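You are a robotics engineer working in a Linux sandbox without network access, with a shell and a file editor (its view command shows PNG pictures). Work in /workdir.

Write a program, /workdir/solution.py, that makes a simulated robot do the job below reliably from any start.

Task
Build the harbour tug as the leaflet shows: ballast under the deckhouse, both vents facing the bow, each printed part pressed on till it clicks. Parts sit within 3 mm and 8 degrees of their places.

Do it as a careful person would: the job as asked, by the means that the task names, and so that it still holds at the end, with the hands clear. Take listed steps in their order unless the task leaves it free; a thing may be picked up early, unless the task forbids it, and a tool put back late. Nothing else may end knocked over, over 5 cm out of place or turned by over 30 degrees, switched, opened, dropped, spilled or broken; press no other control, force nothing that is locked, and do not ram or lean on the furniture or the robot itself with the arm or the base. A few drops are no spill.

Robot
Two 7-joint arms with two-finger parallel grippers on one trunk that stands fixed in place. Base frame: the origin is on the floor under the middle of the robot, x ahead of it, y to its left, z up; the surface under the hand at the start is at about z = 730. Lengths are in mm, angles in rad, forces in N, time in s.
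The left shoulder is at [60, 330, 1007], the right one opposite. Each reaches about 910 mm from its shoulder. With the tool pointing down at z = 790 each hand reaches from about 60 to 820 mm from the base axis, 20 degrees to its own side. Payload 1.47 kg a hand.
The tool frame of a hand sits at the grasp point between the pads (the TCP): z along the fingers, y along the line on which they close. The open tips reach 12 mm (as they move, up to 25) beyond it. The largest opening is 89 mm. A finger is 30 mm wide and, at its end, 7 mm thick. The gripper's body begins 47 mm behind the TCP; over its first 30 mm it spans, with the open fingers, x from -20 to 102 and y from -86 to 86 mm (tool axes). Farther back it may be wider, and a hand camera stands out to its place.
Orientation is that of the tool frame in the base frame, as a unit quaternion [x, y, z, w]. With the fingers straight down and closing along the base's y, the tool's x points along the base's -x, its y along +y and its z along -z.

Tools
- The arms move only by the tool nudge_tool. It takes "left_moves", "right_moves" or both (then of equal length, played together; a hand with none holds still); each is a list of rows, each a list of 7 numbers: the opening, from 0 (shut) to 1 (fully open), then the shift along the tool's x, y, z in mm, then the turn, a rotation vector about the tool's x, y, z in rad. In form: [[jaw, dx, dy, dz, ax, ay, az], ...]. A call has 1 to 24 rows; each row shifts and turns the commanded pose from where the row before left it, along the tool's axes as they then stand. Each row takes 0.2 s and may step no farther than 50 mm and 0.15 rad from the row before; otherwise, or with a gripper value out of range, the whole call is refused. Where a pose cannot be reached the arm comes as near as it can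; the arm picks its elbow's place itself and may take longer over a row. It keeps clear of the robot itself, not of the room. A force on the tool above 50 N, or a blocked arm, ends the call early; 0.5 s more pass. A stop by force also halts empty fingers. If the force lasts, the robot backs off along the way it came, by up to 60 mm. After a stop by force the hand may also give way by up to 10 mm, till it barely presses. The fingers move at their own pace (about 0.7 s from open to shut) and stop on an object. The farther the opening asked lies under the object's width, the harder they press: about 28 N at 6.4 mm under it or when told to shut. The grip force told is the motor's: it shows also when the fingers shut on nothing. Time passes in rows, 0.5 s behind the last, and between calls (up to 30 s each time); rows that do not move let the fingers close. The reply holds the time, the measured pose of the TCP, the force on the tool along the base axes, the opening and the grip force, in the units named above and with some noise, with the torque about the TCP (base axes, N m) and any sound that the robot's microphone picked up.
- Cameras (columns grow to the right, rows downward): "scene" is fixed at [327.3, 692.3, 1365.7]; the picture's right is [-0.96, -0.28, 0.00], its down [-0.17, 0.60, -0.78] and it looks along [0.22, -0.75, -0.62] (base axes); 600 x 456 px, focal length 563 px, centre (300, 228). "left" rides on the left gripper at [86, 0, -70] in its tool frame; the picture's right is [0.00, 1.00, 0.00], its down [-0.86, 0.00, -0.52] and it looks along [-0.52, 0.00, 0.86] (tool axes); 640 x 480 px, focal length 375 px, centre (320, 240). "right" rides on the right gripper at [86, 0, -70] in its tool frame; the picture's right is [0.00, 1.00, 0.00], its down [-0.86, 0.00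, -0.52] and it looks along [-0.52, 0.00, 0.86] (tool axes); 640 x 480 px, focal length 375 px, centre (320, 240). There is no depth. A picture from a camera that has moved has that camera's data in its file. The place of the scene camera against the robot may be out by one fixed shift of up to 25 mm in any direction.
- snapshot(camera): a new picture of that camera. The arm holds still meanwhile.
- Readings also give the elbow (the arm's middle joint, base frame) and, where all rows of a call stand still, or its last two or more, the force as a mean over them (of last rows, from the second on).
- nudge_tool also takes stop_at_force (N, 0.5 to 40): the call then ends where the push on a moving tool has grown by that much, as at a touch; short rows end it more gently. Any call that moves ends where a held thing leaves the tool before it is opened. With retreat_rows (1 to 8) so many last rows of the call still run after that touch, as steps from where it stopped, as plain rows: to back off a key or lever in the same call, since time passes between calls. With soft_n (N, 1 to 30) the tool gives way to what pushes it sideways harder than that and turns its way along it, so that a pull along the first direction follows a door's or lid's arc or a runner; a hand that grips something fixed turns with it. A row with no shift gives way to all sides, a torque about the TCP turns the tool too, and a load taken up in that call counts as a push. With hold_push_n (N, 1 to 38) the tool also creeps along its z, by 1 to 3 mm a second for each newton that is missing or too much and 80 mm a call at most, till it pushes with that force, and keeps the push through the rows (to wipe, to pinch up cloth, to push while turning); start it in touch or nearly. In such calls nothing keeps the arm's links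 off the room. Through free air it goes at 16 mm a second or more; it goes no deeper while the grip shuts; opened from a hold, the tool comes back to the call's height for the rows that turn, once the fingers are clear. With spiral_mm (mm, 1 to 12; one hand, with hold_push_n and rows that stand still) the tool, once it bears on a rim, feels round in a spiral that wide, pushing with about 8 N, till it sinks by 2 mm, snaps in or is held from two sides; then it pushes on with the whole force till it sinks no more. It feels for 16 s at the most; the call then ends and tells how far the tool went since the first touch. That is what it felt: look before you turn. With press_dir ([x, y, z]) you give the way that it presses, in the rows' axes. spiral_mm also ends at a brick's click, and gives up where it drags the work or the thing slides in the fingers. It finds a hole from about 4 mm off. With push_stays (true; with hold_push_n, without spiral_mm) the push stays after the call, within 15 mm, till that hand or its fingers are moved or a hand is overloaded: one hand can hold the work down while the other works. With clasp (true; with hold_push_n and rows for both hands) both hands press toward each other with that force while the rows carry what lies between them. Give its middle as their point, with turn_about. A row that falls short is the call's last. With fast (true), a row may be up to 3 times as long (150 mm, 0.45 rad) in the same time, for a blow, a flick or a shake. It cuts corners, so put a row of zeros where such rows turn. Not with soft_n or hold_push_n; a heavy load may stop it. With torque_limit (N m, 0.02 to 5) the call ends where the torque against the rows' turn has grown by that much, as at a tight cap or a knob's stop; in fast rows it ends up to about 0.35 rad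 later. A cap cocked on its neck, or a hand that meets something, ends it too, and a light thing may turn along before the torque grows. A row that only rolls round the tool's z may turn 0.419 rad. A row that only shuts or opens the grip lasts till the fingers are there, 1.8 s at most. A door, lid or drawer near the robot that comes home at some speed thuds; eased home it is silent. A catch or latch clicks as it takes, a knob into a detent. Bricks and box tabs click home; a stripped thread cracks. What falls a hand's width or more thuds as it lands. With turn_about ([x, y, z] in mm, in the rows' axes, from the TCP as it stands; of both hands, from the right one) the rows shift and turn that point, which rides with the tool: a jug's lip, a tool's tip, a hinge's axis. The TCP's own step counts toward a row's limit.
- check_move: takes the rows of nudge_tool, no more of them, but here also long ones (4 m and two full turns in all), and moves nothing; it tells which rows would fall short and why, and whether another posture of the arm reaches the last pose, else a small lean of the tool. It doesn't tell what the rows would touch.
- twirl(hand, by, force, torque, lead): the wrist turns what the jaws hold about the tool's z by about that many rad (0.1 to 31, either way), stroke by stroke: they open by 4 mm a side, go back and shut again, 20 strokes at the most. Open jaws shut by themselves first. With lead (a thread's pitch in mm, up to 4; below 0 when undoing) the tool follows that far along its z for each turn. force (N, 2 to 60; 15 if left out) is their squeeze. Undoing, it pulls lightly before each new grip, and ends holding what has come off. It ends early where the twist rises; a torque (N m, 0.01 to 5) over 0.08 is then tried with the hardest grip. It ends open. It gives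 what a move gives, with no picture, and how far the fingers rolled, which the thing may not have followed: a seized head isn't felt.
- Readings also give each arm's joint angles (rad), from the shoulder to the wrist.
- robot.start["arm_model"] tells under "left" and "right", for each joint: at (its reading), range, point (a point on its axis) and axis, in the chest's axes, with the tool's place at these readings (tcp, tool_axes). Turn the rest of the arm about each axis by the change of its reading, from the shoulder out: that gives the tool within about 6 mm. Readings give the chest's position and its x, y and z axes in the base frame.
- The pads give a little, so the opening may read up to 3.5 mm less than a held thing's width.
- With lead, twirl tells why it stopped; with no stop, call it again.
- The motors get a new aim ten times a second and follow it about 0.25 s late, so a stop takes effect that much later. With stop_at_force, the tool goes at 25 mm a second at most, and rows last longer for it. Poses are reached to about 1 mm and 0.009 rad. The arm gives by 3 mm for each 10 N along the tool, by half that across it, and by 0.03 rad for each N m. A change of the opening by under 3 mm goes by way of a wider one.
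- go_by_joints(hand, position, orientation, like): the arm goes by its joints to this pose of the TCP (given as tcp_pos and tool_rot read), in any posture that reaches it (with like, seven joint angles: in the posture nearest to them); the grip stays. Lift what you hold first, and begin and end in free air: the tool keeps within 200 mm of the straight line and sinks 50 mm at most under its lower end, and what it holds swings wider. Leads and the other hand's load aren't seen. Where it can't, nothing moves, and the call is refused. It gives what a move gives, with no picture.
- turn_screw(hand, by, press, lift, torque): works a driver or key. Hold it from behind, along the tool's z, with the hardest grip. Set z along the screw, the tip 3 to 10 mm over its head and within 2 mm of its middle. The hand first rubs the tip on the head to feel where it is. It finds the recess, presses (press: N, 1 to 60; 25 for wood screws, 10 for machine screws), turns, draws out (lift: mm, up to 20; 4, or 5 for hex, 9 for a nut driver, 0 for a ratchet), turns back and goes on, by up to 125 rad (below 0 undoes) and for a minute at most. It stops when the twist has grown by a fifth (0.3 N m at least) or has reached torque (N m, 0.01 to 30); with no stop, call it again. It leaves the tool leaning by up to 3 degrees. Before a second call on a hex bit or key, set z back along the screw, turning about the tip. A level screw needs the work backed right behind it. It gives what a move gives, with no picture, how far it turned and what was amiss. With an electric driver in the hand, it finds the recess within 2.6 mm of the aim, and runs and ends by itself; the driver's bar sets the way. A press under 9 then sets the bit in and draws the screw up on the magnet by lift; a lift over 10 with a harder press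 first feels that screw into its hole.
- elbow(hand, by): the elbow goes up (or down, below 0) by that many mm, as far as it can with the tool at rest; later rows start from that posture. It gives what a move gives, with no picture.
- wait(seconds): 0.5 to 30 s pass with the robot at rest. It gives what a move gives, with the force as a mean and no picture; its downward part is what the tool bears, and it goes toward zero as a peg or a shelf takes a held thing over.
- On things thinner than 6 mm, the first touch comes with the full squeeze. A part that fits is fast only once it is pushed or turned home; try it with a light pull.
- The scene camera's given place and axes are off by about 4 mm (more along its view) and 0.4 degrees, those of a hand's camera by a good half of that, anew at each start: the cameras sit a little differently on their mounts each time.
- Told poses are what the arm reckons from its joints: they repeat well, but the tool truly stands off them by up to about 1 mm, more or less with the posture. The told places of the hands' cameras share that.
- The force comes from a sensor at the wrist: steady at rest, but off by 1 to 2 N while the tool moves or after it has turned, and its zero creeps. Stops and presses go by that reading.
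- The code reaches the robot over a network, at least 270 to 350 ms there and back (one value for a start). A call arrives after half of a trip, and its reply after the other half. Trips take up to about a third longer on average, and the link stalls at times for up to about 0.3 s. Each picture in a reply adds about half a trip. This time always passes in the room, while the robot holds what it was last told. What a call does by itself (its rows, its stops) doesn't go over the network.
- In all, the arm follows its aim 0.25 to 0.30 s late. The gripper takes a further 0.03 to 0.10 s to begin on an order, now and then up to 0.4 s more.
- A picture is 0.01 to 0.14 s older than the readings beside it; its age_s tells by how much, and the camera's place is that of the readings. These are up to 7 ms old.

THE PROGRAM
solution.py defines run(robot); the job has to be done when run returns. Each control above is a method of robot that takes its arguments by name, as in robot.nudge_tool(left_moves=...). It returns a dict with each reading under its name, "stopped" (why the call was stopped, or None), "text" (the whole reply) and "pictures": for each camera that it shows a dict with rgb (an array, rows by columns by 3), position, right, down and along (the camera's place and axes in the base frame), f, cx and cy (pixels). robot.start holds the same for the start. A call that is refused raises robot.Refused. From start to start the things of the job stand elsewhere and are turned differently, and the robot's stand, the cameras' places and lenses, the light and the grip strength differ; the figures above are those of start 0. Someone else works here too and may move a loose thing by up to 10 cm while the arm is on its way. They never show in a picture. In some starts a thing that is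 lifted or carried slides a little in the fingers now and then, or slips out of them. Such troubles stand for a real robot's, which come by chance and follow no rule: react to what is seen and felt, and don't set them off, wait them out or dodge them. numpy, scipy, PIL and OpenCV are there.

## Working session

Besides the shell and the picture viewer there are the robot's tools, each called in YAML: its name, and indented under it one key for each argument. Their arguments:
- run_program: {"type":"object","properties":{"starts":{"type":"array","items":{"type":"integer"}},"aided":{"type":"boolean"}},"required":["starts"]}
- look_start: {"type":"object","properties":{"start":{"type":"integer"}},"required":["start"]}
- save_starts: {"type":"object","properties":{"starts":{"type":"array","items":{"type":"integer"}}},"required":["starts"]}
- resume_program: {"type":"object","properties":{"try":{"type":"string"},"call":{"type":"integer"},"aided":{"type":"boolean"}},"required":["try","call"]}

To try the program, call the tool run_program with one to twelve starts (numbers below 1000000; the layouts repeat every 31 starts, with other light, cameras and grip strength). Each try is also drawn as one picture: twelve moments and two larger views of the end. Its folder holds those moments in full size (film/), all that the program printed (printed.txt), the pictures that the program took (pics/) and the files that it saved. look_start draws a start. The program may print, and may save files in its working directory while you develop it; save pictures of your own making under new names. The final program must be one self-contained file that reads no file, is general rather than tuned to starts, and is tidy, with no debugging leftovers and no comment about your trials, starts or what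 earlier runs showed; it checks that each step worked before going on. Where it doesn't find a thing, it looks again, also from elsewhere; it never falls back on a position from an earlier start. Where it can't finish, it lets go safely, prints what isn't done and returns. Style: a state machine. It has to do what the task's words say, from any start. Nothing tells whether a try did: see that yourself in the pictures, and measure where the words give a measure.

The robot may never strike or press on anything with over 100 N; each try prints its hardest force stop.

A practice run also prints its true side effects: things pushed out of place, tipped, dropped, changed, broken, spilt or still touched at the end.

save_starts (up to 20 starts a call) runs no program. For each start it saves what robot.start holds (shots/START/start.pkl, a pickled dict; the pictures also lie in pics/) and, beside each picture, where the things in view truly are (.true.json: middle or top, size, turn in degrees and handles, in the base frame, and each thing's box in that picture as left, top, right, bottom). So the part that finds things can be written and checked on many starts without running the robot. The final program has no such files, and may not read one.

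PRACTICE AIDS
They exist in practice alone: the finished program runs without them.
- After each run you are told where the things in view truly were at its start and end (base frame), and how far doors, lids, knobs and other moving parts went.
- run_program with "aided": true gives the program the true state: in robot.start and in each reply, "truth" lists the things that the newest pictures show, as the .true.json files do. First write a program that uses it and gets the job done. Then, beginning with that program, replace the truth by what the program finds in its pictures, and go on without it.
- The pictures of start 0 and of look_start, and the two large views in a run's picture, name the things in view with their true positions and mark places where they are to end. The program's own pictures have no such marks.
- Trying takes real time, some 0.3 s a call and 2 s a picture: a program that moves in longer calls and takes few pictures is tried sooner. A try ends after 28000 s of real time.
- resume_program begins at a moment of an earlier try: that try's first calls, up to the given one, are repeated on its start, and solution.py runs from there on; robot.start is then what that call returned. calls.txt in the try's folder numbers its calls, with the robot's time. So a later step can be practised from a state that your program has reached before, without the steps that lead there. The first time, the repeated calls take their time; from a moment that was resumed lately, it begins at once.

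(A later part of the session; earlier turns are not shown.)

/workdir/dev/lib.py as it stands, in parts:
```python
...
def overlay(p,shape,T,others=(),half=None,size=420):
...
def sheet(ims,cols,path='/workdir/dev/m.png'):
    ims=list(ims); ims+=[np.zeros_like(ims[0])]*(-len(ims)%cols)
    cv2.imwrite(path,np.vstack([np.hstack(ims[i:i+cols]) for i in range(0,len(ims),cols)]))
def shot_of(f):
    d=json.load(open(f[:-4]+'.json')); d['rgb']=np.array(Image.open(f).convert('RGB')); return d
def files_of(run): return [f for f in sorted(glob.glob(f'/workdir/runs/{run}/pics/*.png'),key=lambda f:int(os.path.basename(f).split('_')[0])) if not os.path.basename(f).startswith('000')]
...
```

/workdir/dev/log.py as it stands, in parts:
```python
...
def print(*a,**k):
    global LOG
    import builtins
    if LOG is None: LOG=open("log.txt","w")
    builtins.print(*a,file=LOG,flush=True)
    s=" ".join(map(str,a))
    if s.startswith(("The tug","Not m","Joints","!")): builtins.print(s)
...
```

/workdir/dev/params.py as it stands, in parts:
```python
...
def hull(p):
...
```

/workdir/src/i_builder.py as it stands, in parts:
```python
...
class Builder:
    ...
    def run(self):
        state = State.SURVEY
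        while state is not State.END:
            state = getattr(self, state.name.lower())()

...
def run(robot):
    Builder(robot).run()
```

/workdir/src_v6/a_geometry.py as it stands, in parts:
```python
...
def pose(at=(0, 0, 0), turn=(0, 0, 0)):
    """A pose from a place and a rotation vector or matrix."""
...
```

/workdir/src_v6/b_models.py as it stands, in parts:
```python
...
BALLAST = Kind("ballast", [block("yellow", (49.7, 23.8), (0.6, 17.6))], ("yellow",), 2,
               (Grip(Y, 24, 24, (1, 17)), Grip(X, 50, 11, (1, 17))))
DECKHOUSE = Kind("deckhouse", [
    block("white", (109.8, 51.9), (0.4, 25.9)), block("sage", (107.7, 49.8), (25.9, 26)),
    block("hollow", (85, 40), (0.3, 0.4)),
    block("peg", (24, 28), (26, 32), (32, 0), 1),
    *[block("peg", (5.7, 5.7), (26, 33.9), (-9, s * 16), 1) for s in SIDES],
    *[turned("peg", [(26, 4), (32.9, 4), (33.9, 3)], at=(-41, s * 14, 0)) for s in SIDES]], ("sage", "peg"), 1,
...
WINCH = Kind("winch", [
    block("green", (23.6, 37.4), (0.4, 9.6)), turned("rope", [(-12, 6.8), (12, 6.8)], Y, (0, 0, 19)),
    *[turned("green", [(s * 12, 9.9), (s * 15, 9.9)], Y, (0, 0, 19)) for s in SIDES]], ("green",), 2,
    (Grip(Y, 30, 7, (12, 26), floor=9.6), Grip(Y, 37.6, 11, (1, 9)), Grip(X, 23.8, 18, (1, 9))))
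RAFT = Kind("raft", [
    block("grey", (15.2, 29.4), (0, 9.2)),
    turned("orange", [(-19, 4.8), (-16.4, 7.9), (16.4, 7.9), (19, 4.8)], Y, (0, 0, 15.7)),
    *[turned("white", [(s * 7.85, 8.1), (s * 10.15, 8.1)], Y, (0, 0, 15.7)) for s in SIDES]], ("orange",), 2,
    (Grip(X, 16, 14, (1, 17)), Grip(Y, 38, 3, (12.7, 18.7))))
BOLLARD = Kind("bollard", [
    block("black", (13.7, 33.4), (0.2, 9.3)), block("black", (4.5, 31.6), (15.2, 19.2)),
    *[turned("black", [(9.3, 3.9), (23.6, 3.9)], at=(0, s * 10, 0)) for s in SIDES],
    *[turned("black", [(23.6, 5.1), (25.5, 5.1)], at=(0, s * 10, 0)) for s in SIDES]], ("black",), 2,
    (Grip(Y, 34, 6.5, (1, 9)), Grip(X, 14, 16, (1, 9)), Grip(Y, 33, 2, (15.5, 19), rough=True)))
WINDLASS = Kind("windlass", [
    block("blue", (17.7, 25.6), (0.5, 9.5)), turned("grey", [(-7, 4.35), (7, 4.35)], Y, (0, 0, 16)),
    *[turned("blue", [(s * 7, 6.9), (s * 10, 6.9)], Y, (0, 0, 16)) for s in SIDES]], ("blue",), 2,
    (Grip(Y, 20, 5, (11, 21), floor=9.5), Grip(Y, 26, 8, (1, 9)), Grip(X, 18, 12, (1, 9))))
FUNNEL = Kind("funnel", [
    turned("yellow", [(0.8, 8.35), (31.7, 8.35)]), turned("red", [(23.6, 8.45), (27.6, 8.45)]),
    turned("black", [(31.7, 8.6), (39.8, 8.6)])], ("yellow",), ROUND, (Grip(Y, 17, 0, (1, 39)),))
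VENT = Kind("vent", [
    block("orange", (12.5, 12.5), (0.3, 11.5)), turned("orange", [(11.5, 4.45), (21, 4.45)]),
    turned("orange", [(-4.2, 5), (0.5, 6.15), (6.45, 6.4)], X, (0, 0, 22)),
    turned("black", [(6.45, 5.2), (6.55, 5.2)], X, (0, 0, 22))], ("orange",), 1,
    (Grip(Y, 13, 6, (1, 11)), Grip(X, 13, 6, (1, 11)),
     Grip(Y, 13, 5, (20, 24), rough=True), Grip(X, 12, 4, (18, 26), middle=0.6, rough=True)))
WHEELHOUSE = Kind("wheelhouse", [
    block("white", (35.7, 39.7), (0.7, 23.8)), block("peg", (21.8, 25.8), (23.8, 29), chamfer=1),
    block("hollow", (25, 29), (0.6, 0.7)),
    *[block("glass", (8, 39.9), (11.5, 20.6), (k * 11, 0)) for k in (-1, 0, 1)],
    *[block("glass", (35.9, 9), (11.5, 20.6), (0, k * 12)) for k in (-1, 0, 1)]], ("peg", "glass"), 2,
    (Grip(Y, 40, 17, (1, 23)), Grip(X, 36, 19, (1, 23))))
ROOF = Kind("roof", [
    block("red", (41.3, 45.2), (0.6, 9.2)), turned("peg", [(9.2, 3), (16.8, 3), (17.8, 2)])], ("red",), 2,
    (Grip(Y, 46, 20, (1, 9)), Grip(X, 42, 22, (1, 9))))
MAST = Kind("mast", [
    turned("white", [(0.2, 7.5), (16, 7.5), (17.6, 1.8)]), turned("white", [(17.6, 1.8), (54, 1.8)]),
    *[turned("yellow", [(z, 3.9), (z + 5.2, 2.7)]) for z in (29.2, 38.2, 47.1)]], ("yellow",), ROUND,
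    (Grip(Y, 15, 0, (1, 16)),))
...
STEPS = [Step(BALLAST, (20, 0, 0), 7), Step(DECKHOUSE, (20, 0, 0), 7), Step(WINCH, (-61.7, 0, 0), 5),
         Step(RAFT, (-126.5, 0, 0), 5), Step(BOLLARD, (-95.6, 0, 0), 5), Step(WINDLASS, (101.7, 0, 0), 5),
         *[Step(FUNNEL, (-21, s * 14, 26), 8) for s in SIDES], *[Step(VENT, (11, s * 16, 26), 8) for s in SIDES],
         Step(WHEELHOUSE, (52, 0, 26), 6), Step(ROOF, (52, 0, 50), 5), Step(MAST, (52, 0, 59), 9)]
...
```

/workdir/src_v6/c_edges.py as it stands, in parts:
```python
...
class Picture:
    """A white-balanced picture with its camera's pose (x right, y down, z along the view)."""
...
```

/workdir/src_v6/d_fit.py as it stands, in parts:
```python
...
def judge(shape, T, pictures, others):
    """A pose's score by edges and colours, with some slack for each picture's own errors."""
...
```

View /workdir/runs/041_start369/film.png

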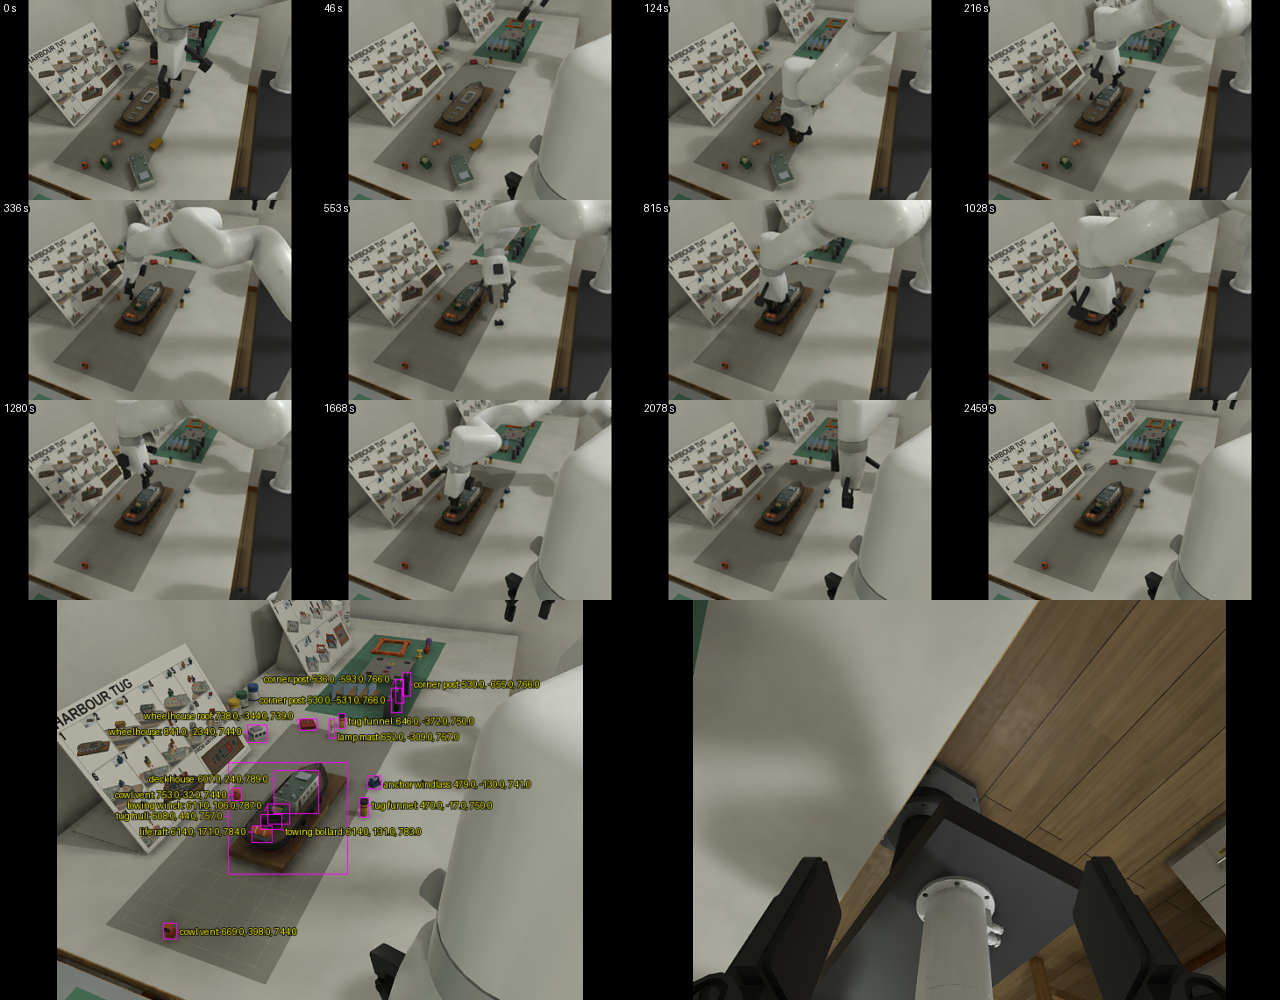

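```bash
cd /workdir; cp solution.py /tmp/solution_041.py; ls runs/041_start369/film runs/041_start369; cd dev; cat > q7.py <<'E'
from lib import *
fs=files_of('041_start369'); print(len(fs))
ims=[]
for n in range(27,57):
    im=cv2.resize(cv2.imread(fs[n-1]),(320,240),interpolation=cv2.INTER_AREA); cv2.putText(im,f'{n} {os.path.basename(fs[n-1])[:-4]}',(3,16),0,.55,(0,0,255),2); ims.append(im)
sheet(ims,6)
E
python q7.py
```

```text
runs/041_start369:
calls.txt
film
film.png
pics
printed.txt
solution.py

runs/041_start369/film:
00_0s.png
01_46s.png
02_124s.png
03_216s.png
04_336s.png
05_553s.png
06_815s.png
07_1028s.png
08_1280s.png
09_1668s.png
10_2078s.png
11_2459s.png
145
```

View /workdir/dev/m.png

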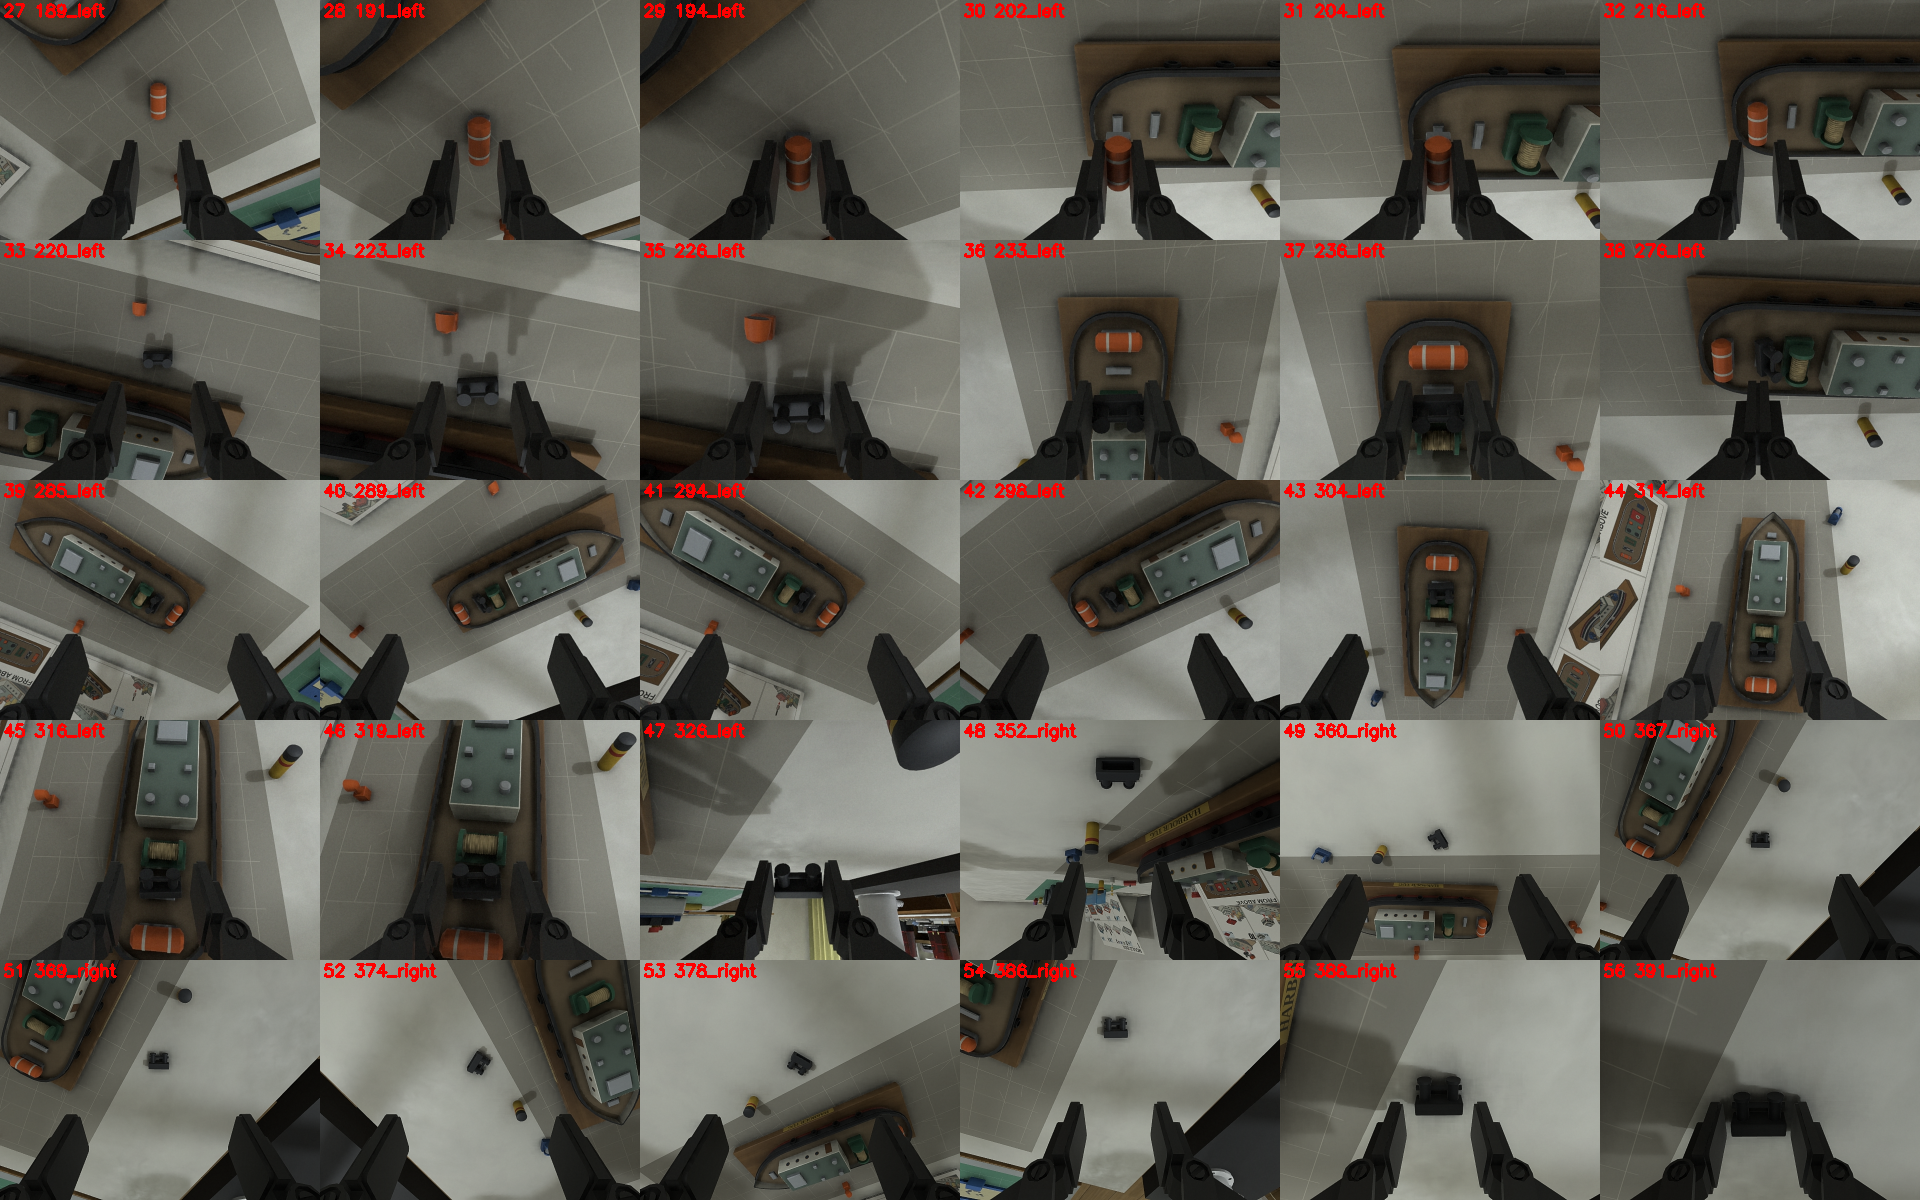

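```bash
cd /workdir/dev; cat > q8.py <<'E'
from lib import *
# end truth copied from the run's reply: hull(x,y,yaw), deckhouse, winch, bollard, raft, windlass, funnel x2, vent x2, wheelhouse, roof, mast
D={350:"477 -59 -178|457 -60 789 -178|539 -57 787 -178|573 -56 785 2|604 -55 784 2|375 -62 784 -178|498 -45 818 0|499 -73 818 0|466 -44 812 -178|467 -76 812 -177|425 -61 813 -178|425 -61 831 -178|425 -61 859 0",
351:"621 81 -90|621 61 789 -90|621 143 787 -90|621 177 785 -90|620 208 784 90|622 -21 784 90|607 101 818 0|635 102 818 0|637 70 812 -90|605 69 812 -91|621 29 813 -90|621 29 831 -90|621 29 859 0",
354:"630 197 -79|634 177 789 -79|618 258 787 -79|612 291 785 101|606 321 784 -79|650 97 784 101|640 220 818 0|613 215 818 0|648 189 812 -78|617 183 812 -79|640 146 813 101|640 146 831 -79|640 146 859 0",
355:"603 169 -89|603 149 789 -89|601 231 787 91|600 265 785 92|600 296 784 -88|605 67 784 91|588 190 818 0|616 190 818 0|587 158 812 -89|619 158 812 -88|604 117 813 -89|604 117 831 -89|604 117 859 0",
359:"509 47 160|490 54 789 160|567 25 787 160|599 13 785 160|628 3 784 160|413 83 784 160|533 53 818 0|524 27 818 0|493 36 812 160|504 66 812 160|460 65 813 160|460 65 831 -20|460 65 859 0",
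361:"573 -84 178|553 -83 789 178|635 -86 787 178|669 -88 785 177|700 -89 784 178|471 -80 784 178|593 -99 818 0|595 -71 818 0|561 -99 812 178|563 -67 812 177|521 -82 813 178|521 -82 831 177|521 -82 859 0",
362:"644 137 -86|645 117 789 -86|640 199 787 94|638 233 785 94|636 264 784 -87|650 35 784 94|657 159 818 0|629 157 818 0|661 127 812 -85|629 125 812 -86|647 85 813 -86|647 85 831 -86|647 85 859 0",
364:"510 200 -5|530 198 789 -5|448 205 787 175|414 207 785 176|383 210 784 176|612 191 784 -4|488 188 818 0|490 215 818 0|519 183 812 -5|522 215 812 -4|562 195 813 175|562 195 831 -5|562 195 859 0",
365:"559 43 3|579 44 789 3|497 39 787 3|463 37 785 3|433 36 784 -177|661 48 784 3|539 27 818 0|538 55 818 0|569 59 812 3|571 27 812 3|611 45 813 3|611 45 831 4|611 45 859 0",
367:"615 40 -90|615 20 789 -90|615 102 787 90|615 136 785 90|614 167 784 91|615 -62 784 -90|629 61 818 0|601 61 818 0|599 29 812 -90|631 29 812 -90|615 -12 813 -91|615 -12 831 -91|615 -12 859 0",
371:"599 -57 91|599 -37 789 91|600 -119 787 91|601 -153 785 91|602 -184 784 -89|597 45 784 91|586 -78 818 0|614 -78 818 0|583 -46 812 92|615 -46 812 90|598 -5 813 91|598 -5 831 92|598 -5 859 0"}
K=[DECKHOUSE,WINCH,BOLLARD,RAFT,WINDLASS,FUNNEL,FUNNEL,VENT,VENT,WHEELHOUSE,ROOF,MAST]; ims=[]
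for s,d in D.items():
    h,*ps=[list(map(float,x.split())) for x in d.split('|')]; H=pose((h[0],h[1],730),(0,0,np.radians(h[2]))); e=[];a=[]
    for k,p in zip(K,ps):
        e.append(min(np.linalg.norm((H@st.place)[:2,3]-p[:2]) for st in STEPS if st.kind is k))
        per=360/k.folds; a.append(0 if k.folds>2 else abs((p[3]-h[2]+per/2)%per-per/2))
    print(s,'worst aside %.1f mm, worst turn %.0f deg'%(max(e),max(a)))
    fs=files_of(f'041_start{s}'); cal=None
    best=None
    for n in range(13,len(fs)):
        p=Picture(shot_of(fs[n]),'left',np.ones(3)); f=judge(BALLAST.shape,H@STEPS[0].place,[p],[])
        if f.score>.3 and f.seen>60: best=n
        elif best and n>best+6: break
    p=Picture(shot_of(fs[best]),'left',np.ones(3)); im=overlay(p,BALLAST.shape,H@STEPS[0].place,half=110,size=240)
    e=cv2.resize(cv2.imread(fs[-1]),(320,240),interpolation=cv2.INTER_AREA); im=np.hstack([im,e]); cv2.putText(im,f'{s} pic {best+1}/{len(fs)}',(3,16),0,.55,(0,0,255),2); ims.append(im)
sheet(ims,3)
E
OMP_NUM_THREADS=1 timeout 100 python q8.py
```

```text
350 worst aside 0.9 mm, worst turn 1 deg
351 worst aside 1.1 mm, worst turn 1 deg
354 worst aside 0.8 mm, worst turn 1 deg
355 worst aside 1.4 mm, worst turn 1 deg
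359 worst aside 1.3 mm, worst turn 0 deg
361 worst aside 0.8 mm, worst turn 1 deg
362 worst aside 1.2 mm, worst turn 1 deg
364 worst aside 1.5 mm, worst turn 1 deg
365 worst aside 1.1 mm, worst turn 1 deg
367 worst aside 1.1 mm, worst turn 1 deg
371 worst aside 0.9 mm, worst turn 1 deg
```

View /workdir/dev/m.png

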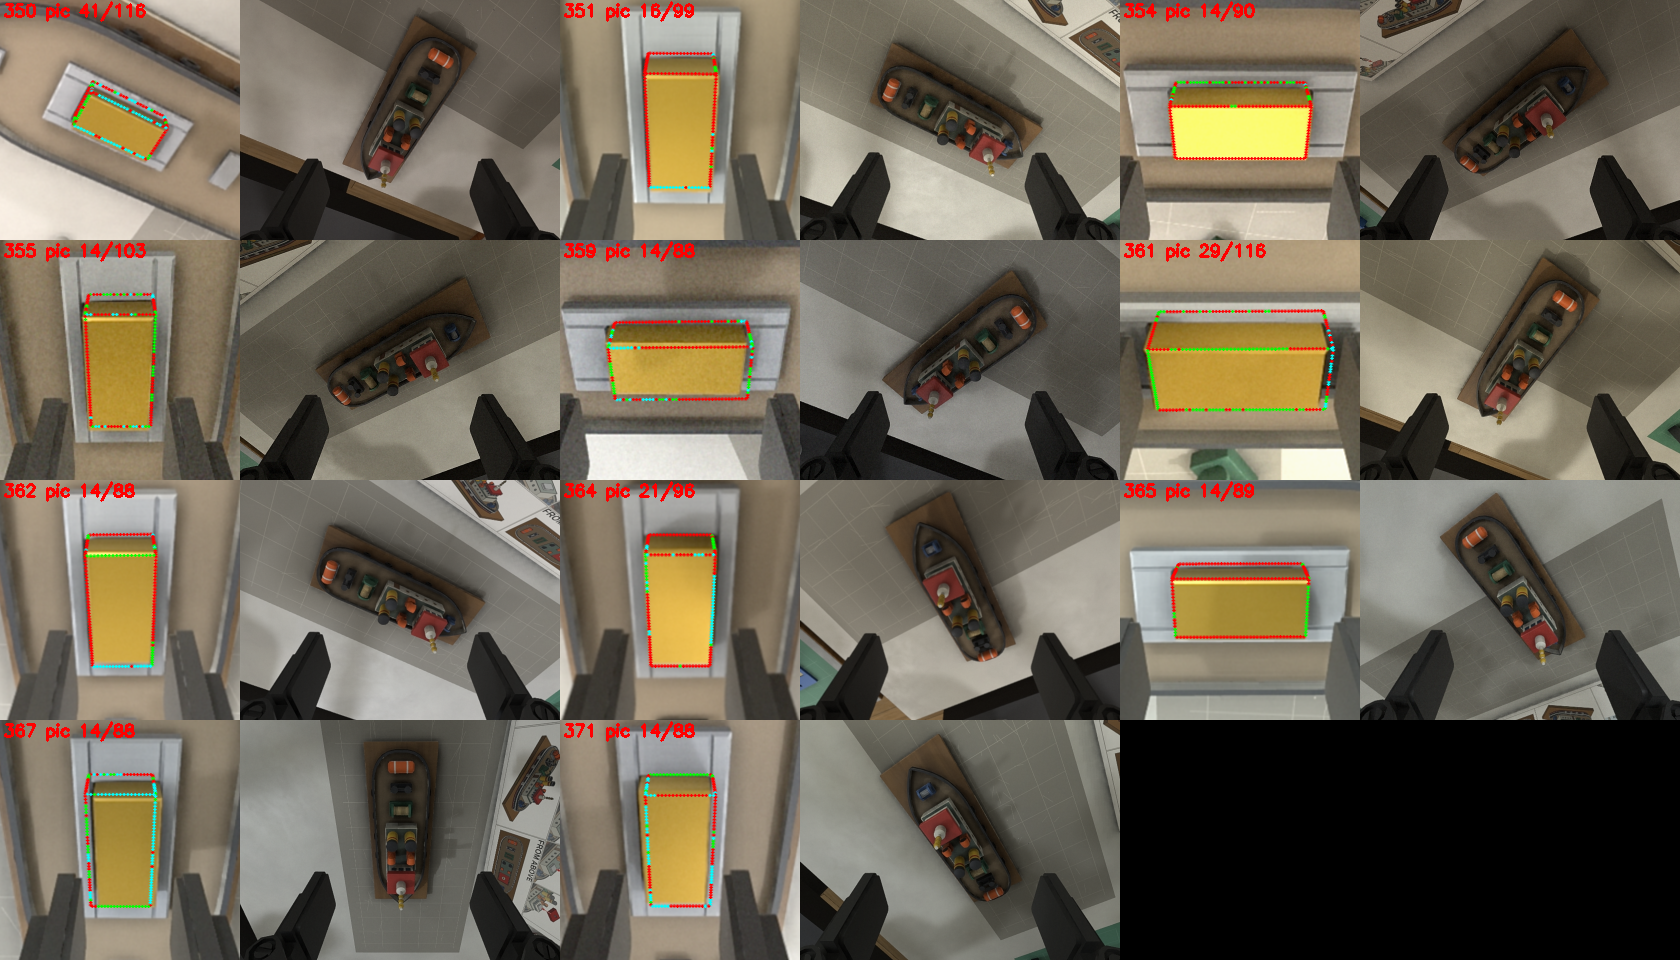

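```bash
cd /workdir/dev; cat > q9.py <<'E'
from lib import *
def th(run,ns,w=240):
    fs=files_of(run); out=[]
    for n in ns:
        im=cv2.resize(cv2.imread(fs[n-1]),(w,w*3//4),interpolation=cv2.INTER_AREA); im=(255*(im/255)**.7).astype(np.uint8); cv2.putText(im,f'{run[-3:]}:{n} c{os.path.basename(fs[n-1]).split("_")[0]}',(3,14),0,.5,(0,0,255),2); out.append(im)
    return out
sheet(th('041_start350',range(9,41))+th('041_start361',range(9,33))+th('041_start364',range(9,25)),8,'/workdir/dev/m1.png')
sheet(th('041_start369',range(54,110)),8,'/workdir/dev/m2.png')
fs=files_of('041_start369')
sheet([cv2.resize((255*(cv2.imread(fs[n-1])[200:440,160:480]/255)**.55).astype(np.uint8),(640,480),interpolation=cv2.INTER_CUBIC) for n in (35,36,37,38,57,58)],3,'/workdir/dev/m3.png')
E
python q9.py; awk 'NR>=232 && NR<=280{printf "%s %s %s; ",$1,$2,$4}' ../runs/041_start369/calls.txt
```

```text
232 394.5 nudge_tool; 233 395.6 nudge_tool; 234 396.7 nudge_tool; 235 397.9 nudge_tool; 236 399.0 nudge_tool; 237 400.1 nudge_tool; 238 401.3 nudge_tool; 239 401.6 snapshot; 240 405.2 nudge_tool; 241 407.4 nudge_tool; 242 409.5 nudge_tool; 243 411.5 nudge_tool; 244 413.1 go_by_joints; 245 414.5 go_by_joints; 246 416.2 nudge_tool; 247 416.5 snapshot; 248 419.2 nudge_tool; 249 421.3 nudge_tool; 250 423.4 nudge_tool; 251 423.8 snapshot; 252 439.1 nudge_tool; 253 441.2 nudge_tool; 254 443.4 nudge_tool; 255 443.8 snapshot; 256 446.3 nudge_tool; 257 448.4 nudge_tool; 258 450.5 nudge_tool; 259 450.8 snapshot; 260 453.5 nudge_tool; 261 455.5 nudge_tool; 262 456.9 go_by_joints; 263 458.2 go_by_joints; 264 460.4 nudge_tool; 265 460.7 snapshot; 266 493.8 nudge_tool; 267 495.9 nudge_tool; 268 498.8 nudge_tool; 269 500.9 nudge_tool; 270 503.1 nudge_tool; 271 504.4 go_by_joints; 272 505.8 go_by_joints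; 273 507.9 nudge_tool; 274 508.2 snapshot; 275 510.8 nudge_tool; 276 511.1 snapshot; 277 513.0 nudge_tool; 278 514.7 nudge_tool; 279 515.1 snapshot; 280 517.5 nudge_tool; 
```

View /workdir/dev/m1.png

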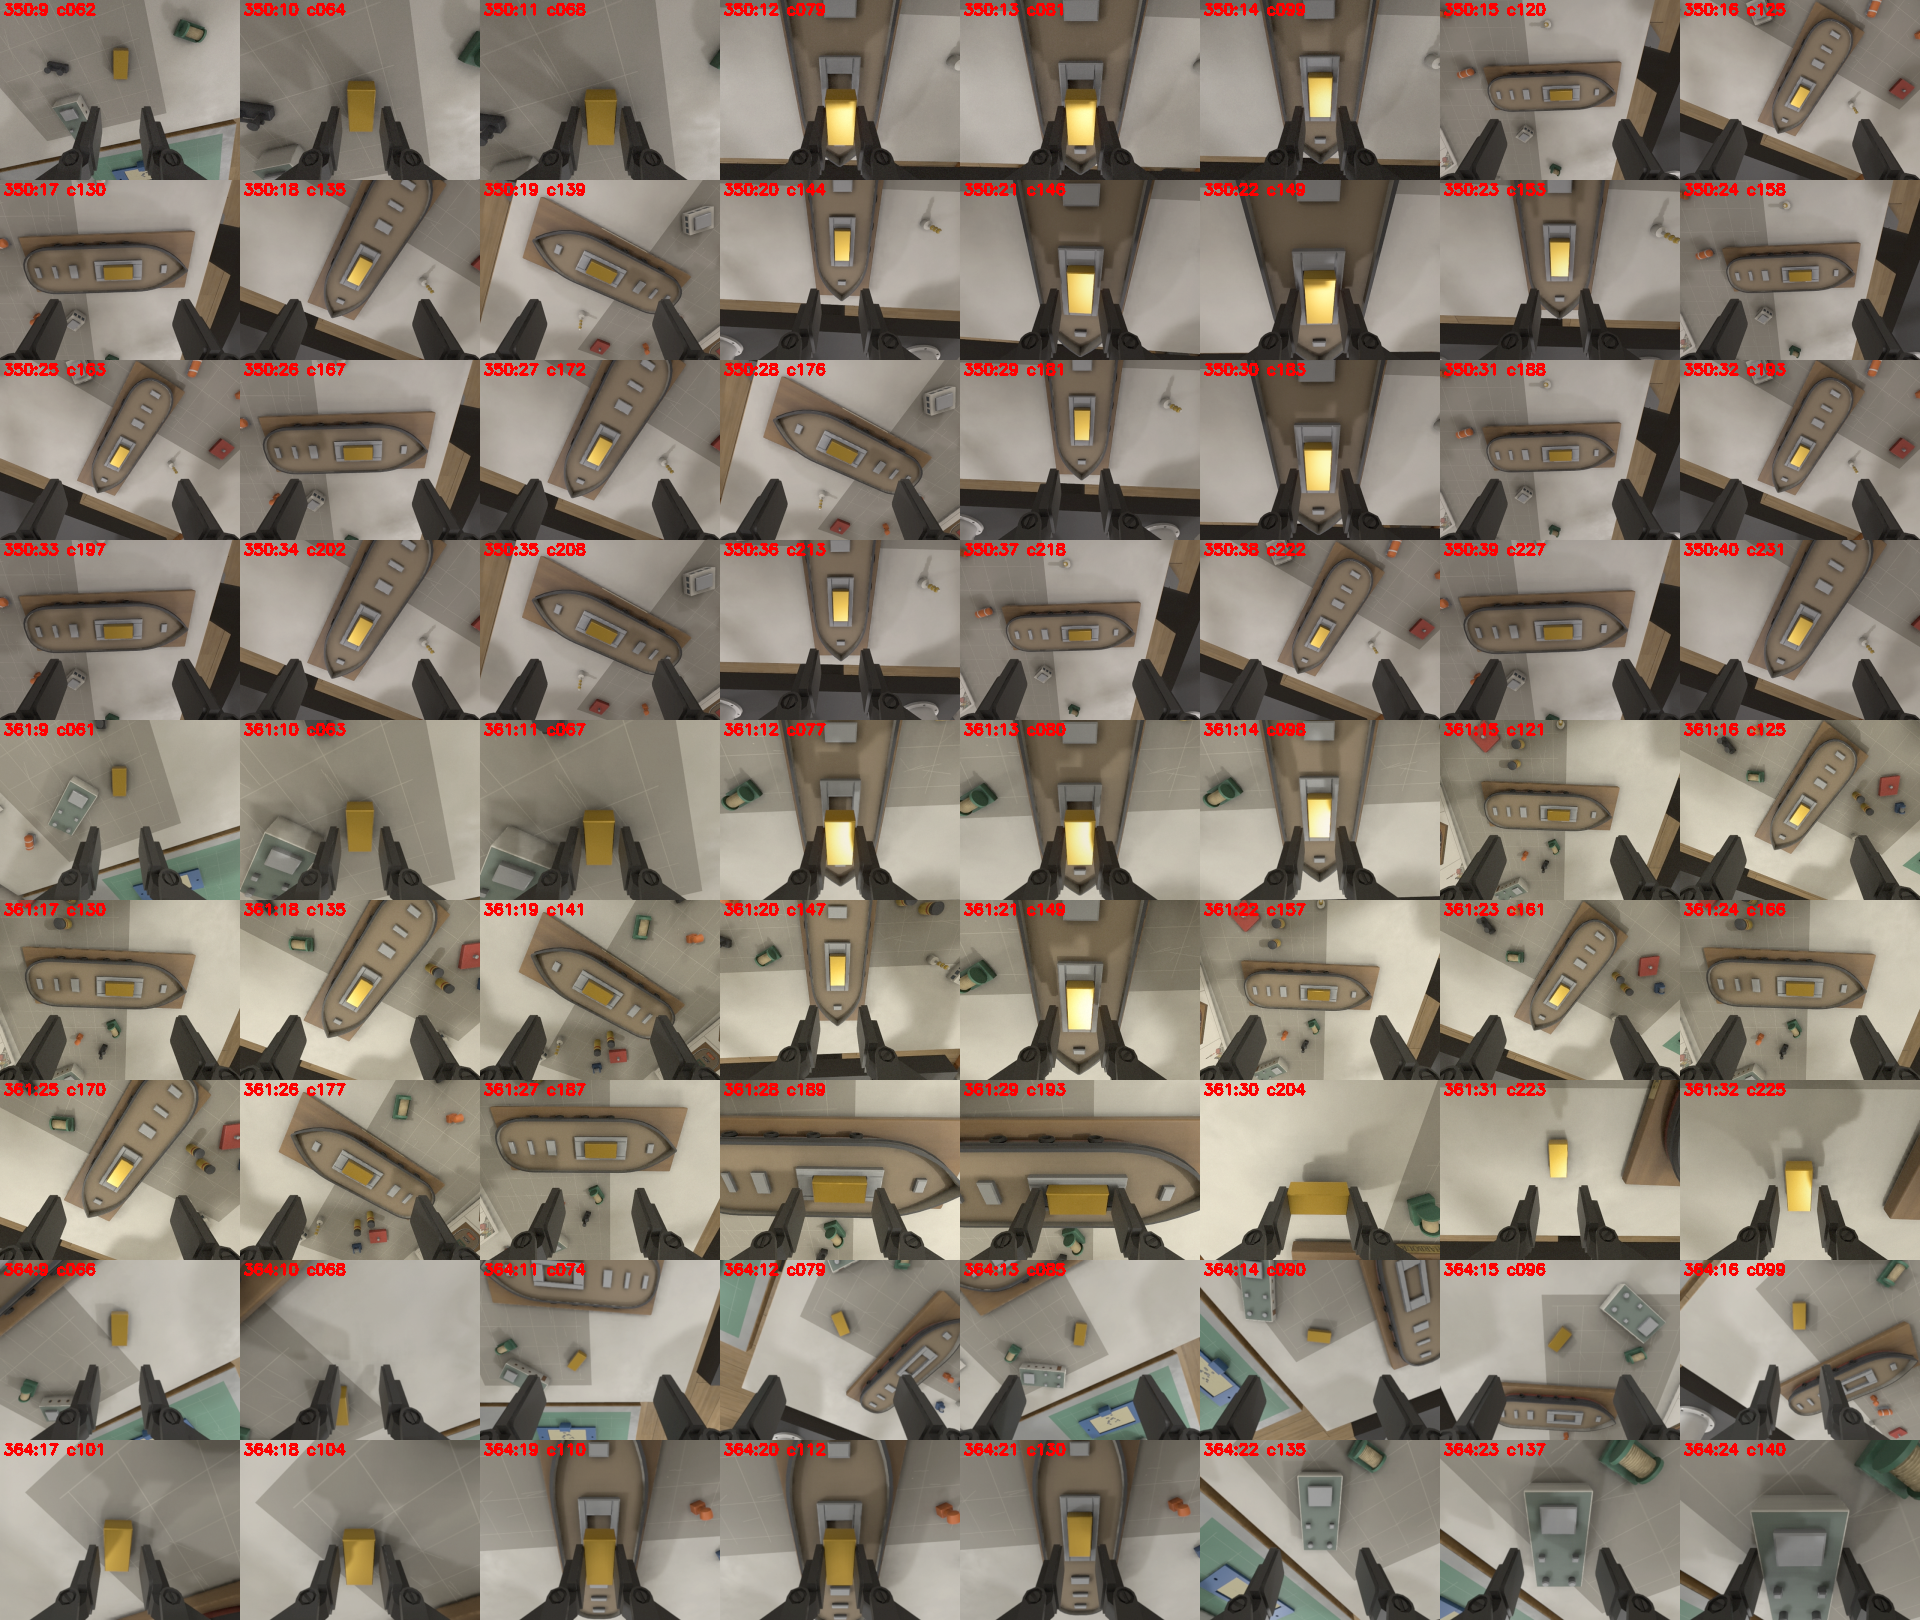

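View /workdir/dev/m2.png

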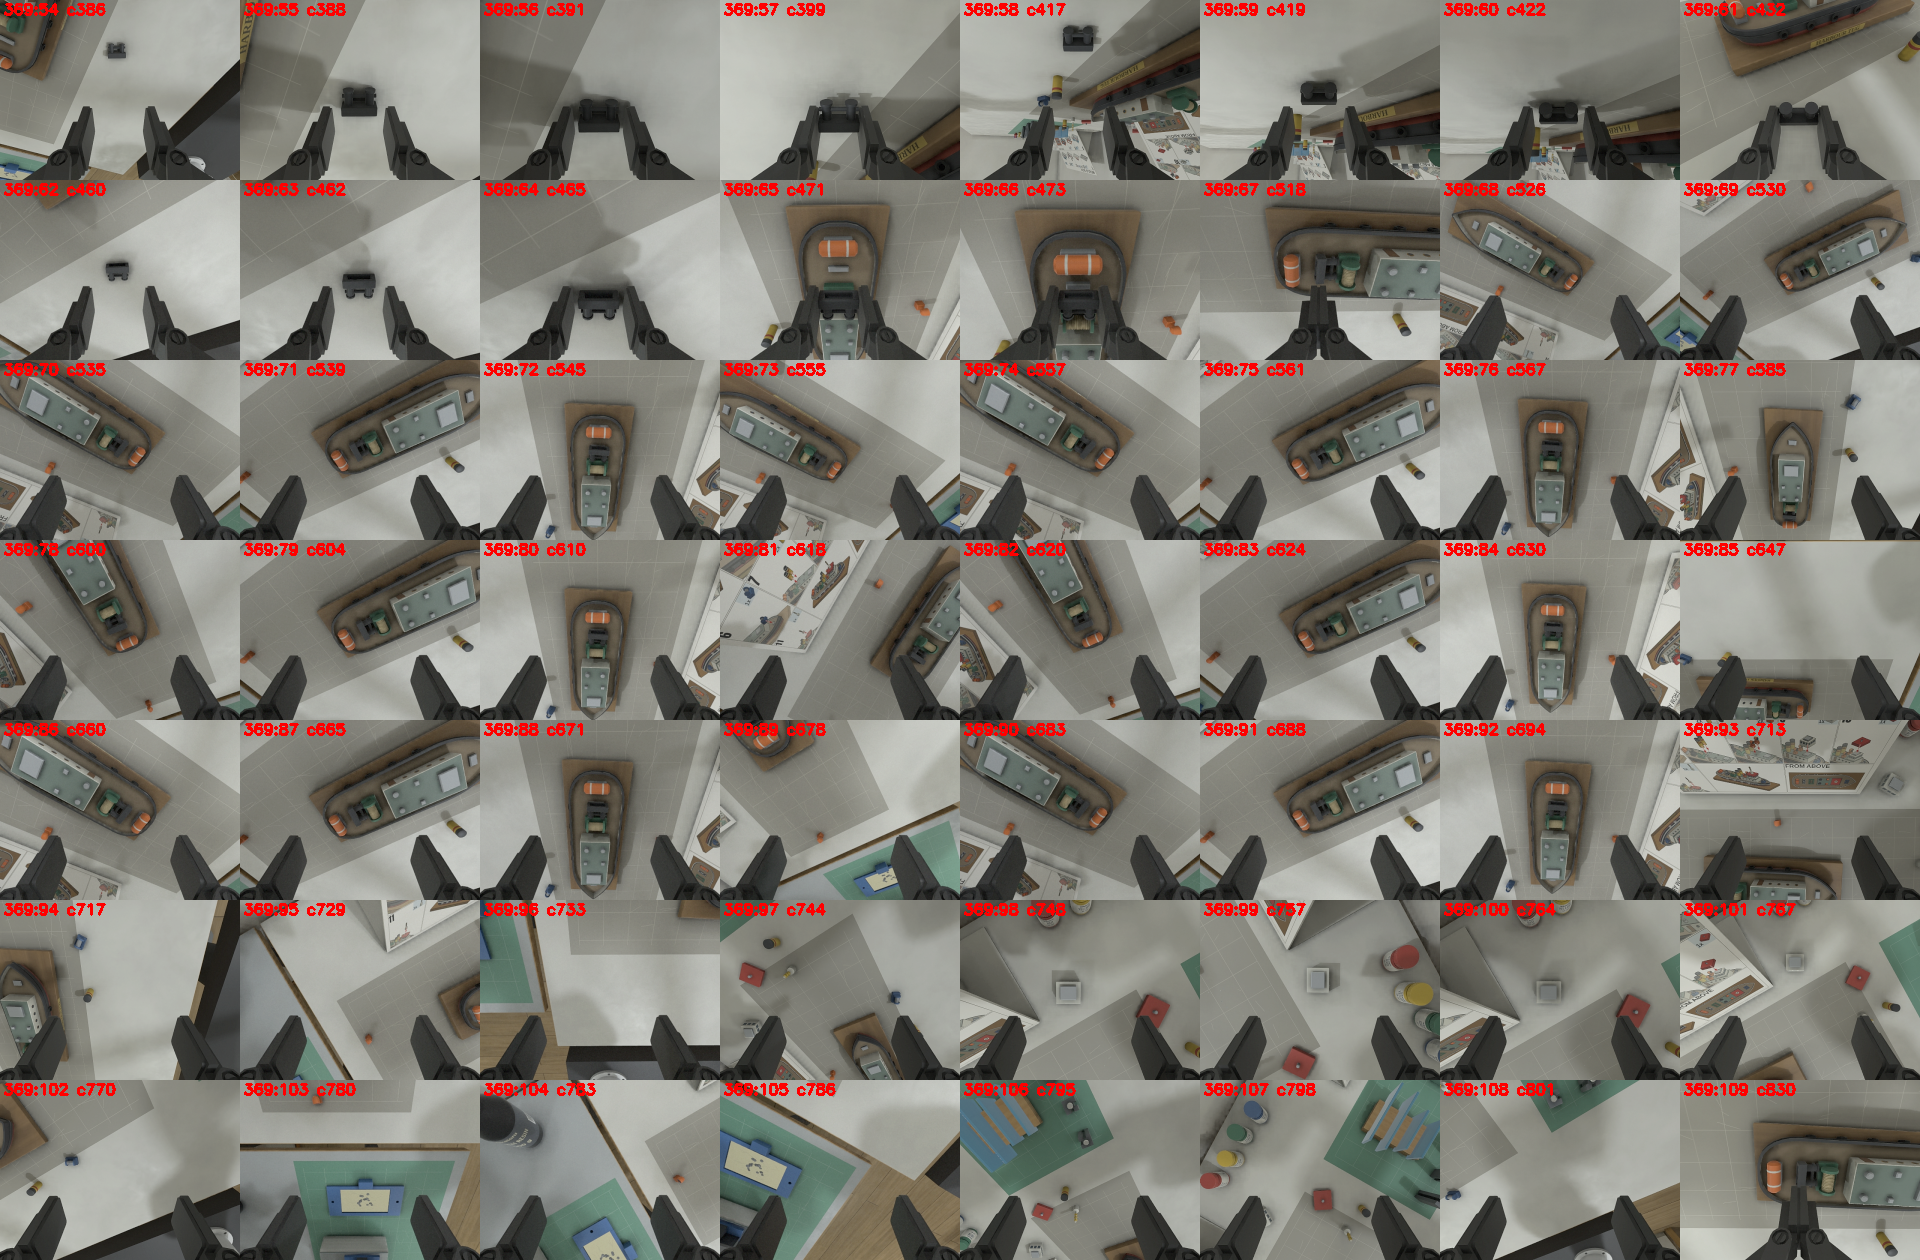

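View /workdir/dev/m3.png

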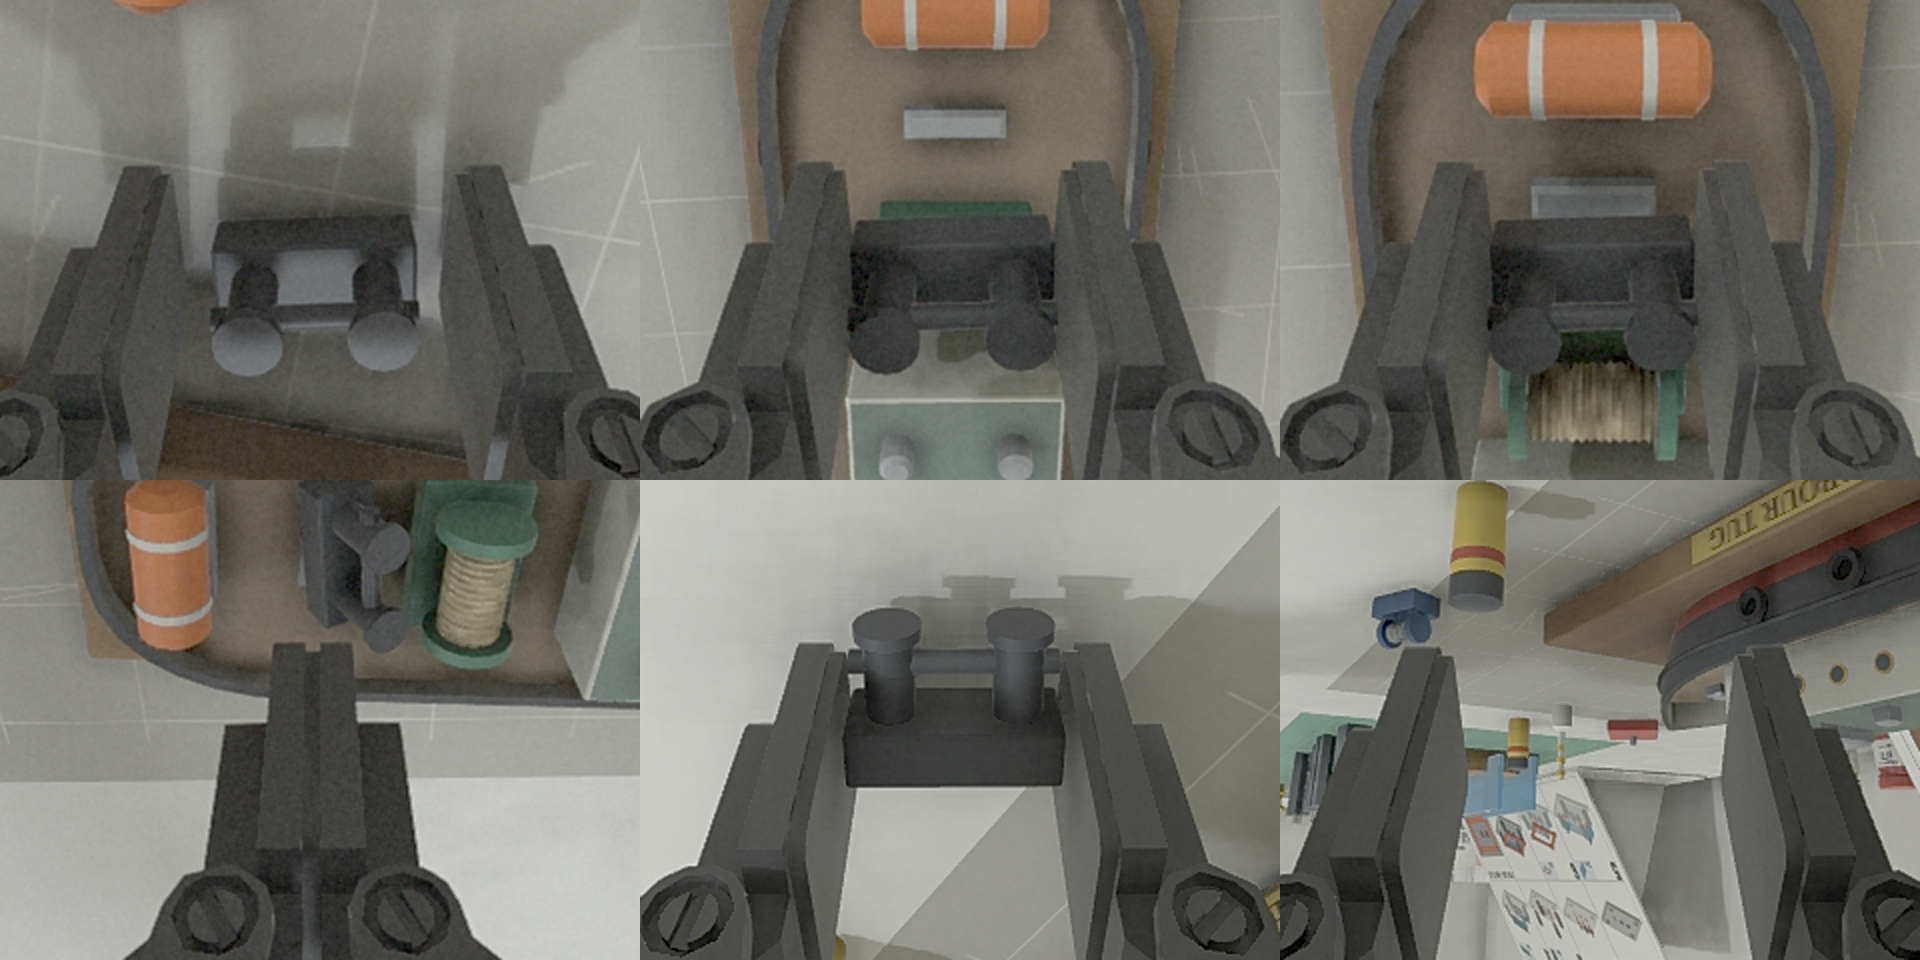

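```bash
cd /workdir; cmp solution.py runs/041_start371/solution.py && echo same; grep -n "print(\|open(\|pickle\|truth\|sleep" solution.py; grep -n -i "#.*\(trial\|run \|start [0-9]\|earlier\|debug\|todo\)" solution.py; wc -l solution.py; cd dev; cat > q10.py <<'E'
from lib import *
def th(run,ns,w=192):
    fs=files_of(run); out=[]
    for n in ns:
        if n>len(fs): break
        im=cv2.resize(cv2.imread(fs[n-1]),(w,w*3//4),interpolation=cv2.INTER_AREA); im=(255*(im/255)**.7).astype(np.uint8); cv2.putText(im,f'{run[-3:]}:{n} c{os.path.basename(fs[n-1]).split("_")[0]}',(3,12),0,.42,(0,0,255),1); out.append(im)
    return out
sheet(th('041_start351',range(9,100)),10,'/workdir/dev/m1.png')
sheet(th('041_start355',range(9,104)),10,'/workdir/dev/m2.png')
for s in (350,351,354,355,359,361,362,364,365,367,371): print(s,len(files_of(f'041_start{s}')),end='; ')
E
python q10.py
```

```text
same
1793:            print("Not mounted:", ", ".join(undone))
1795:            print("Joints not heard to click:", self.unheard + self.open_joints)
1797:            print("The tug is built.")
1802 solution.py
350 116; 351 99; 354 90; 355 103; 359 88; 361 116; 362 88; 364 96; 365 89; 367 88; 371 88; 
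```

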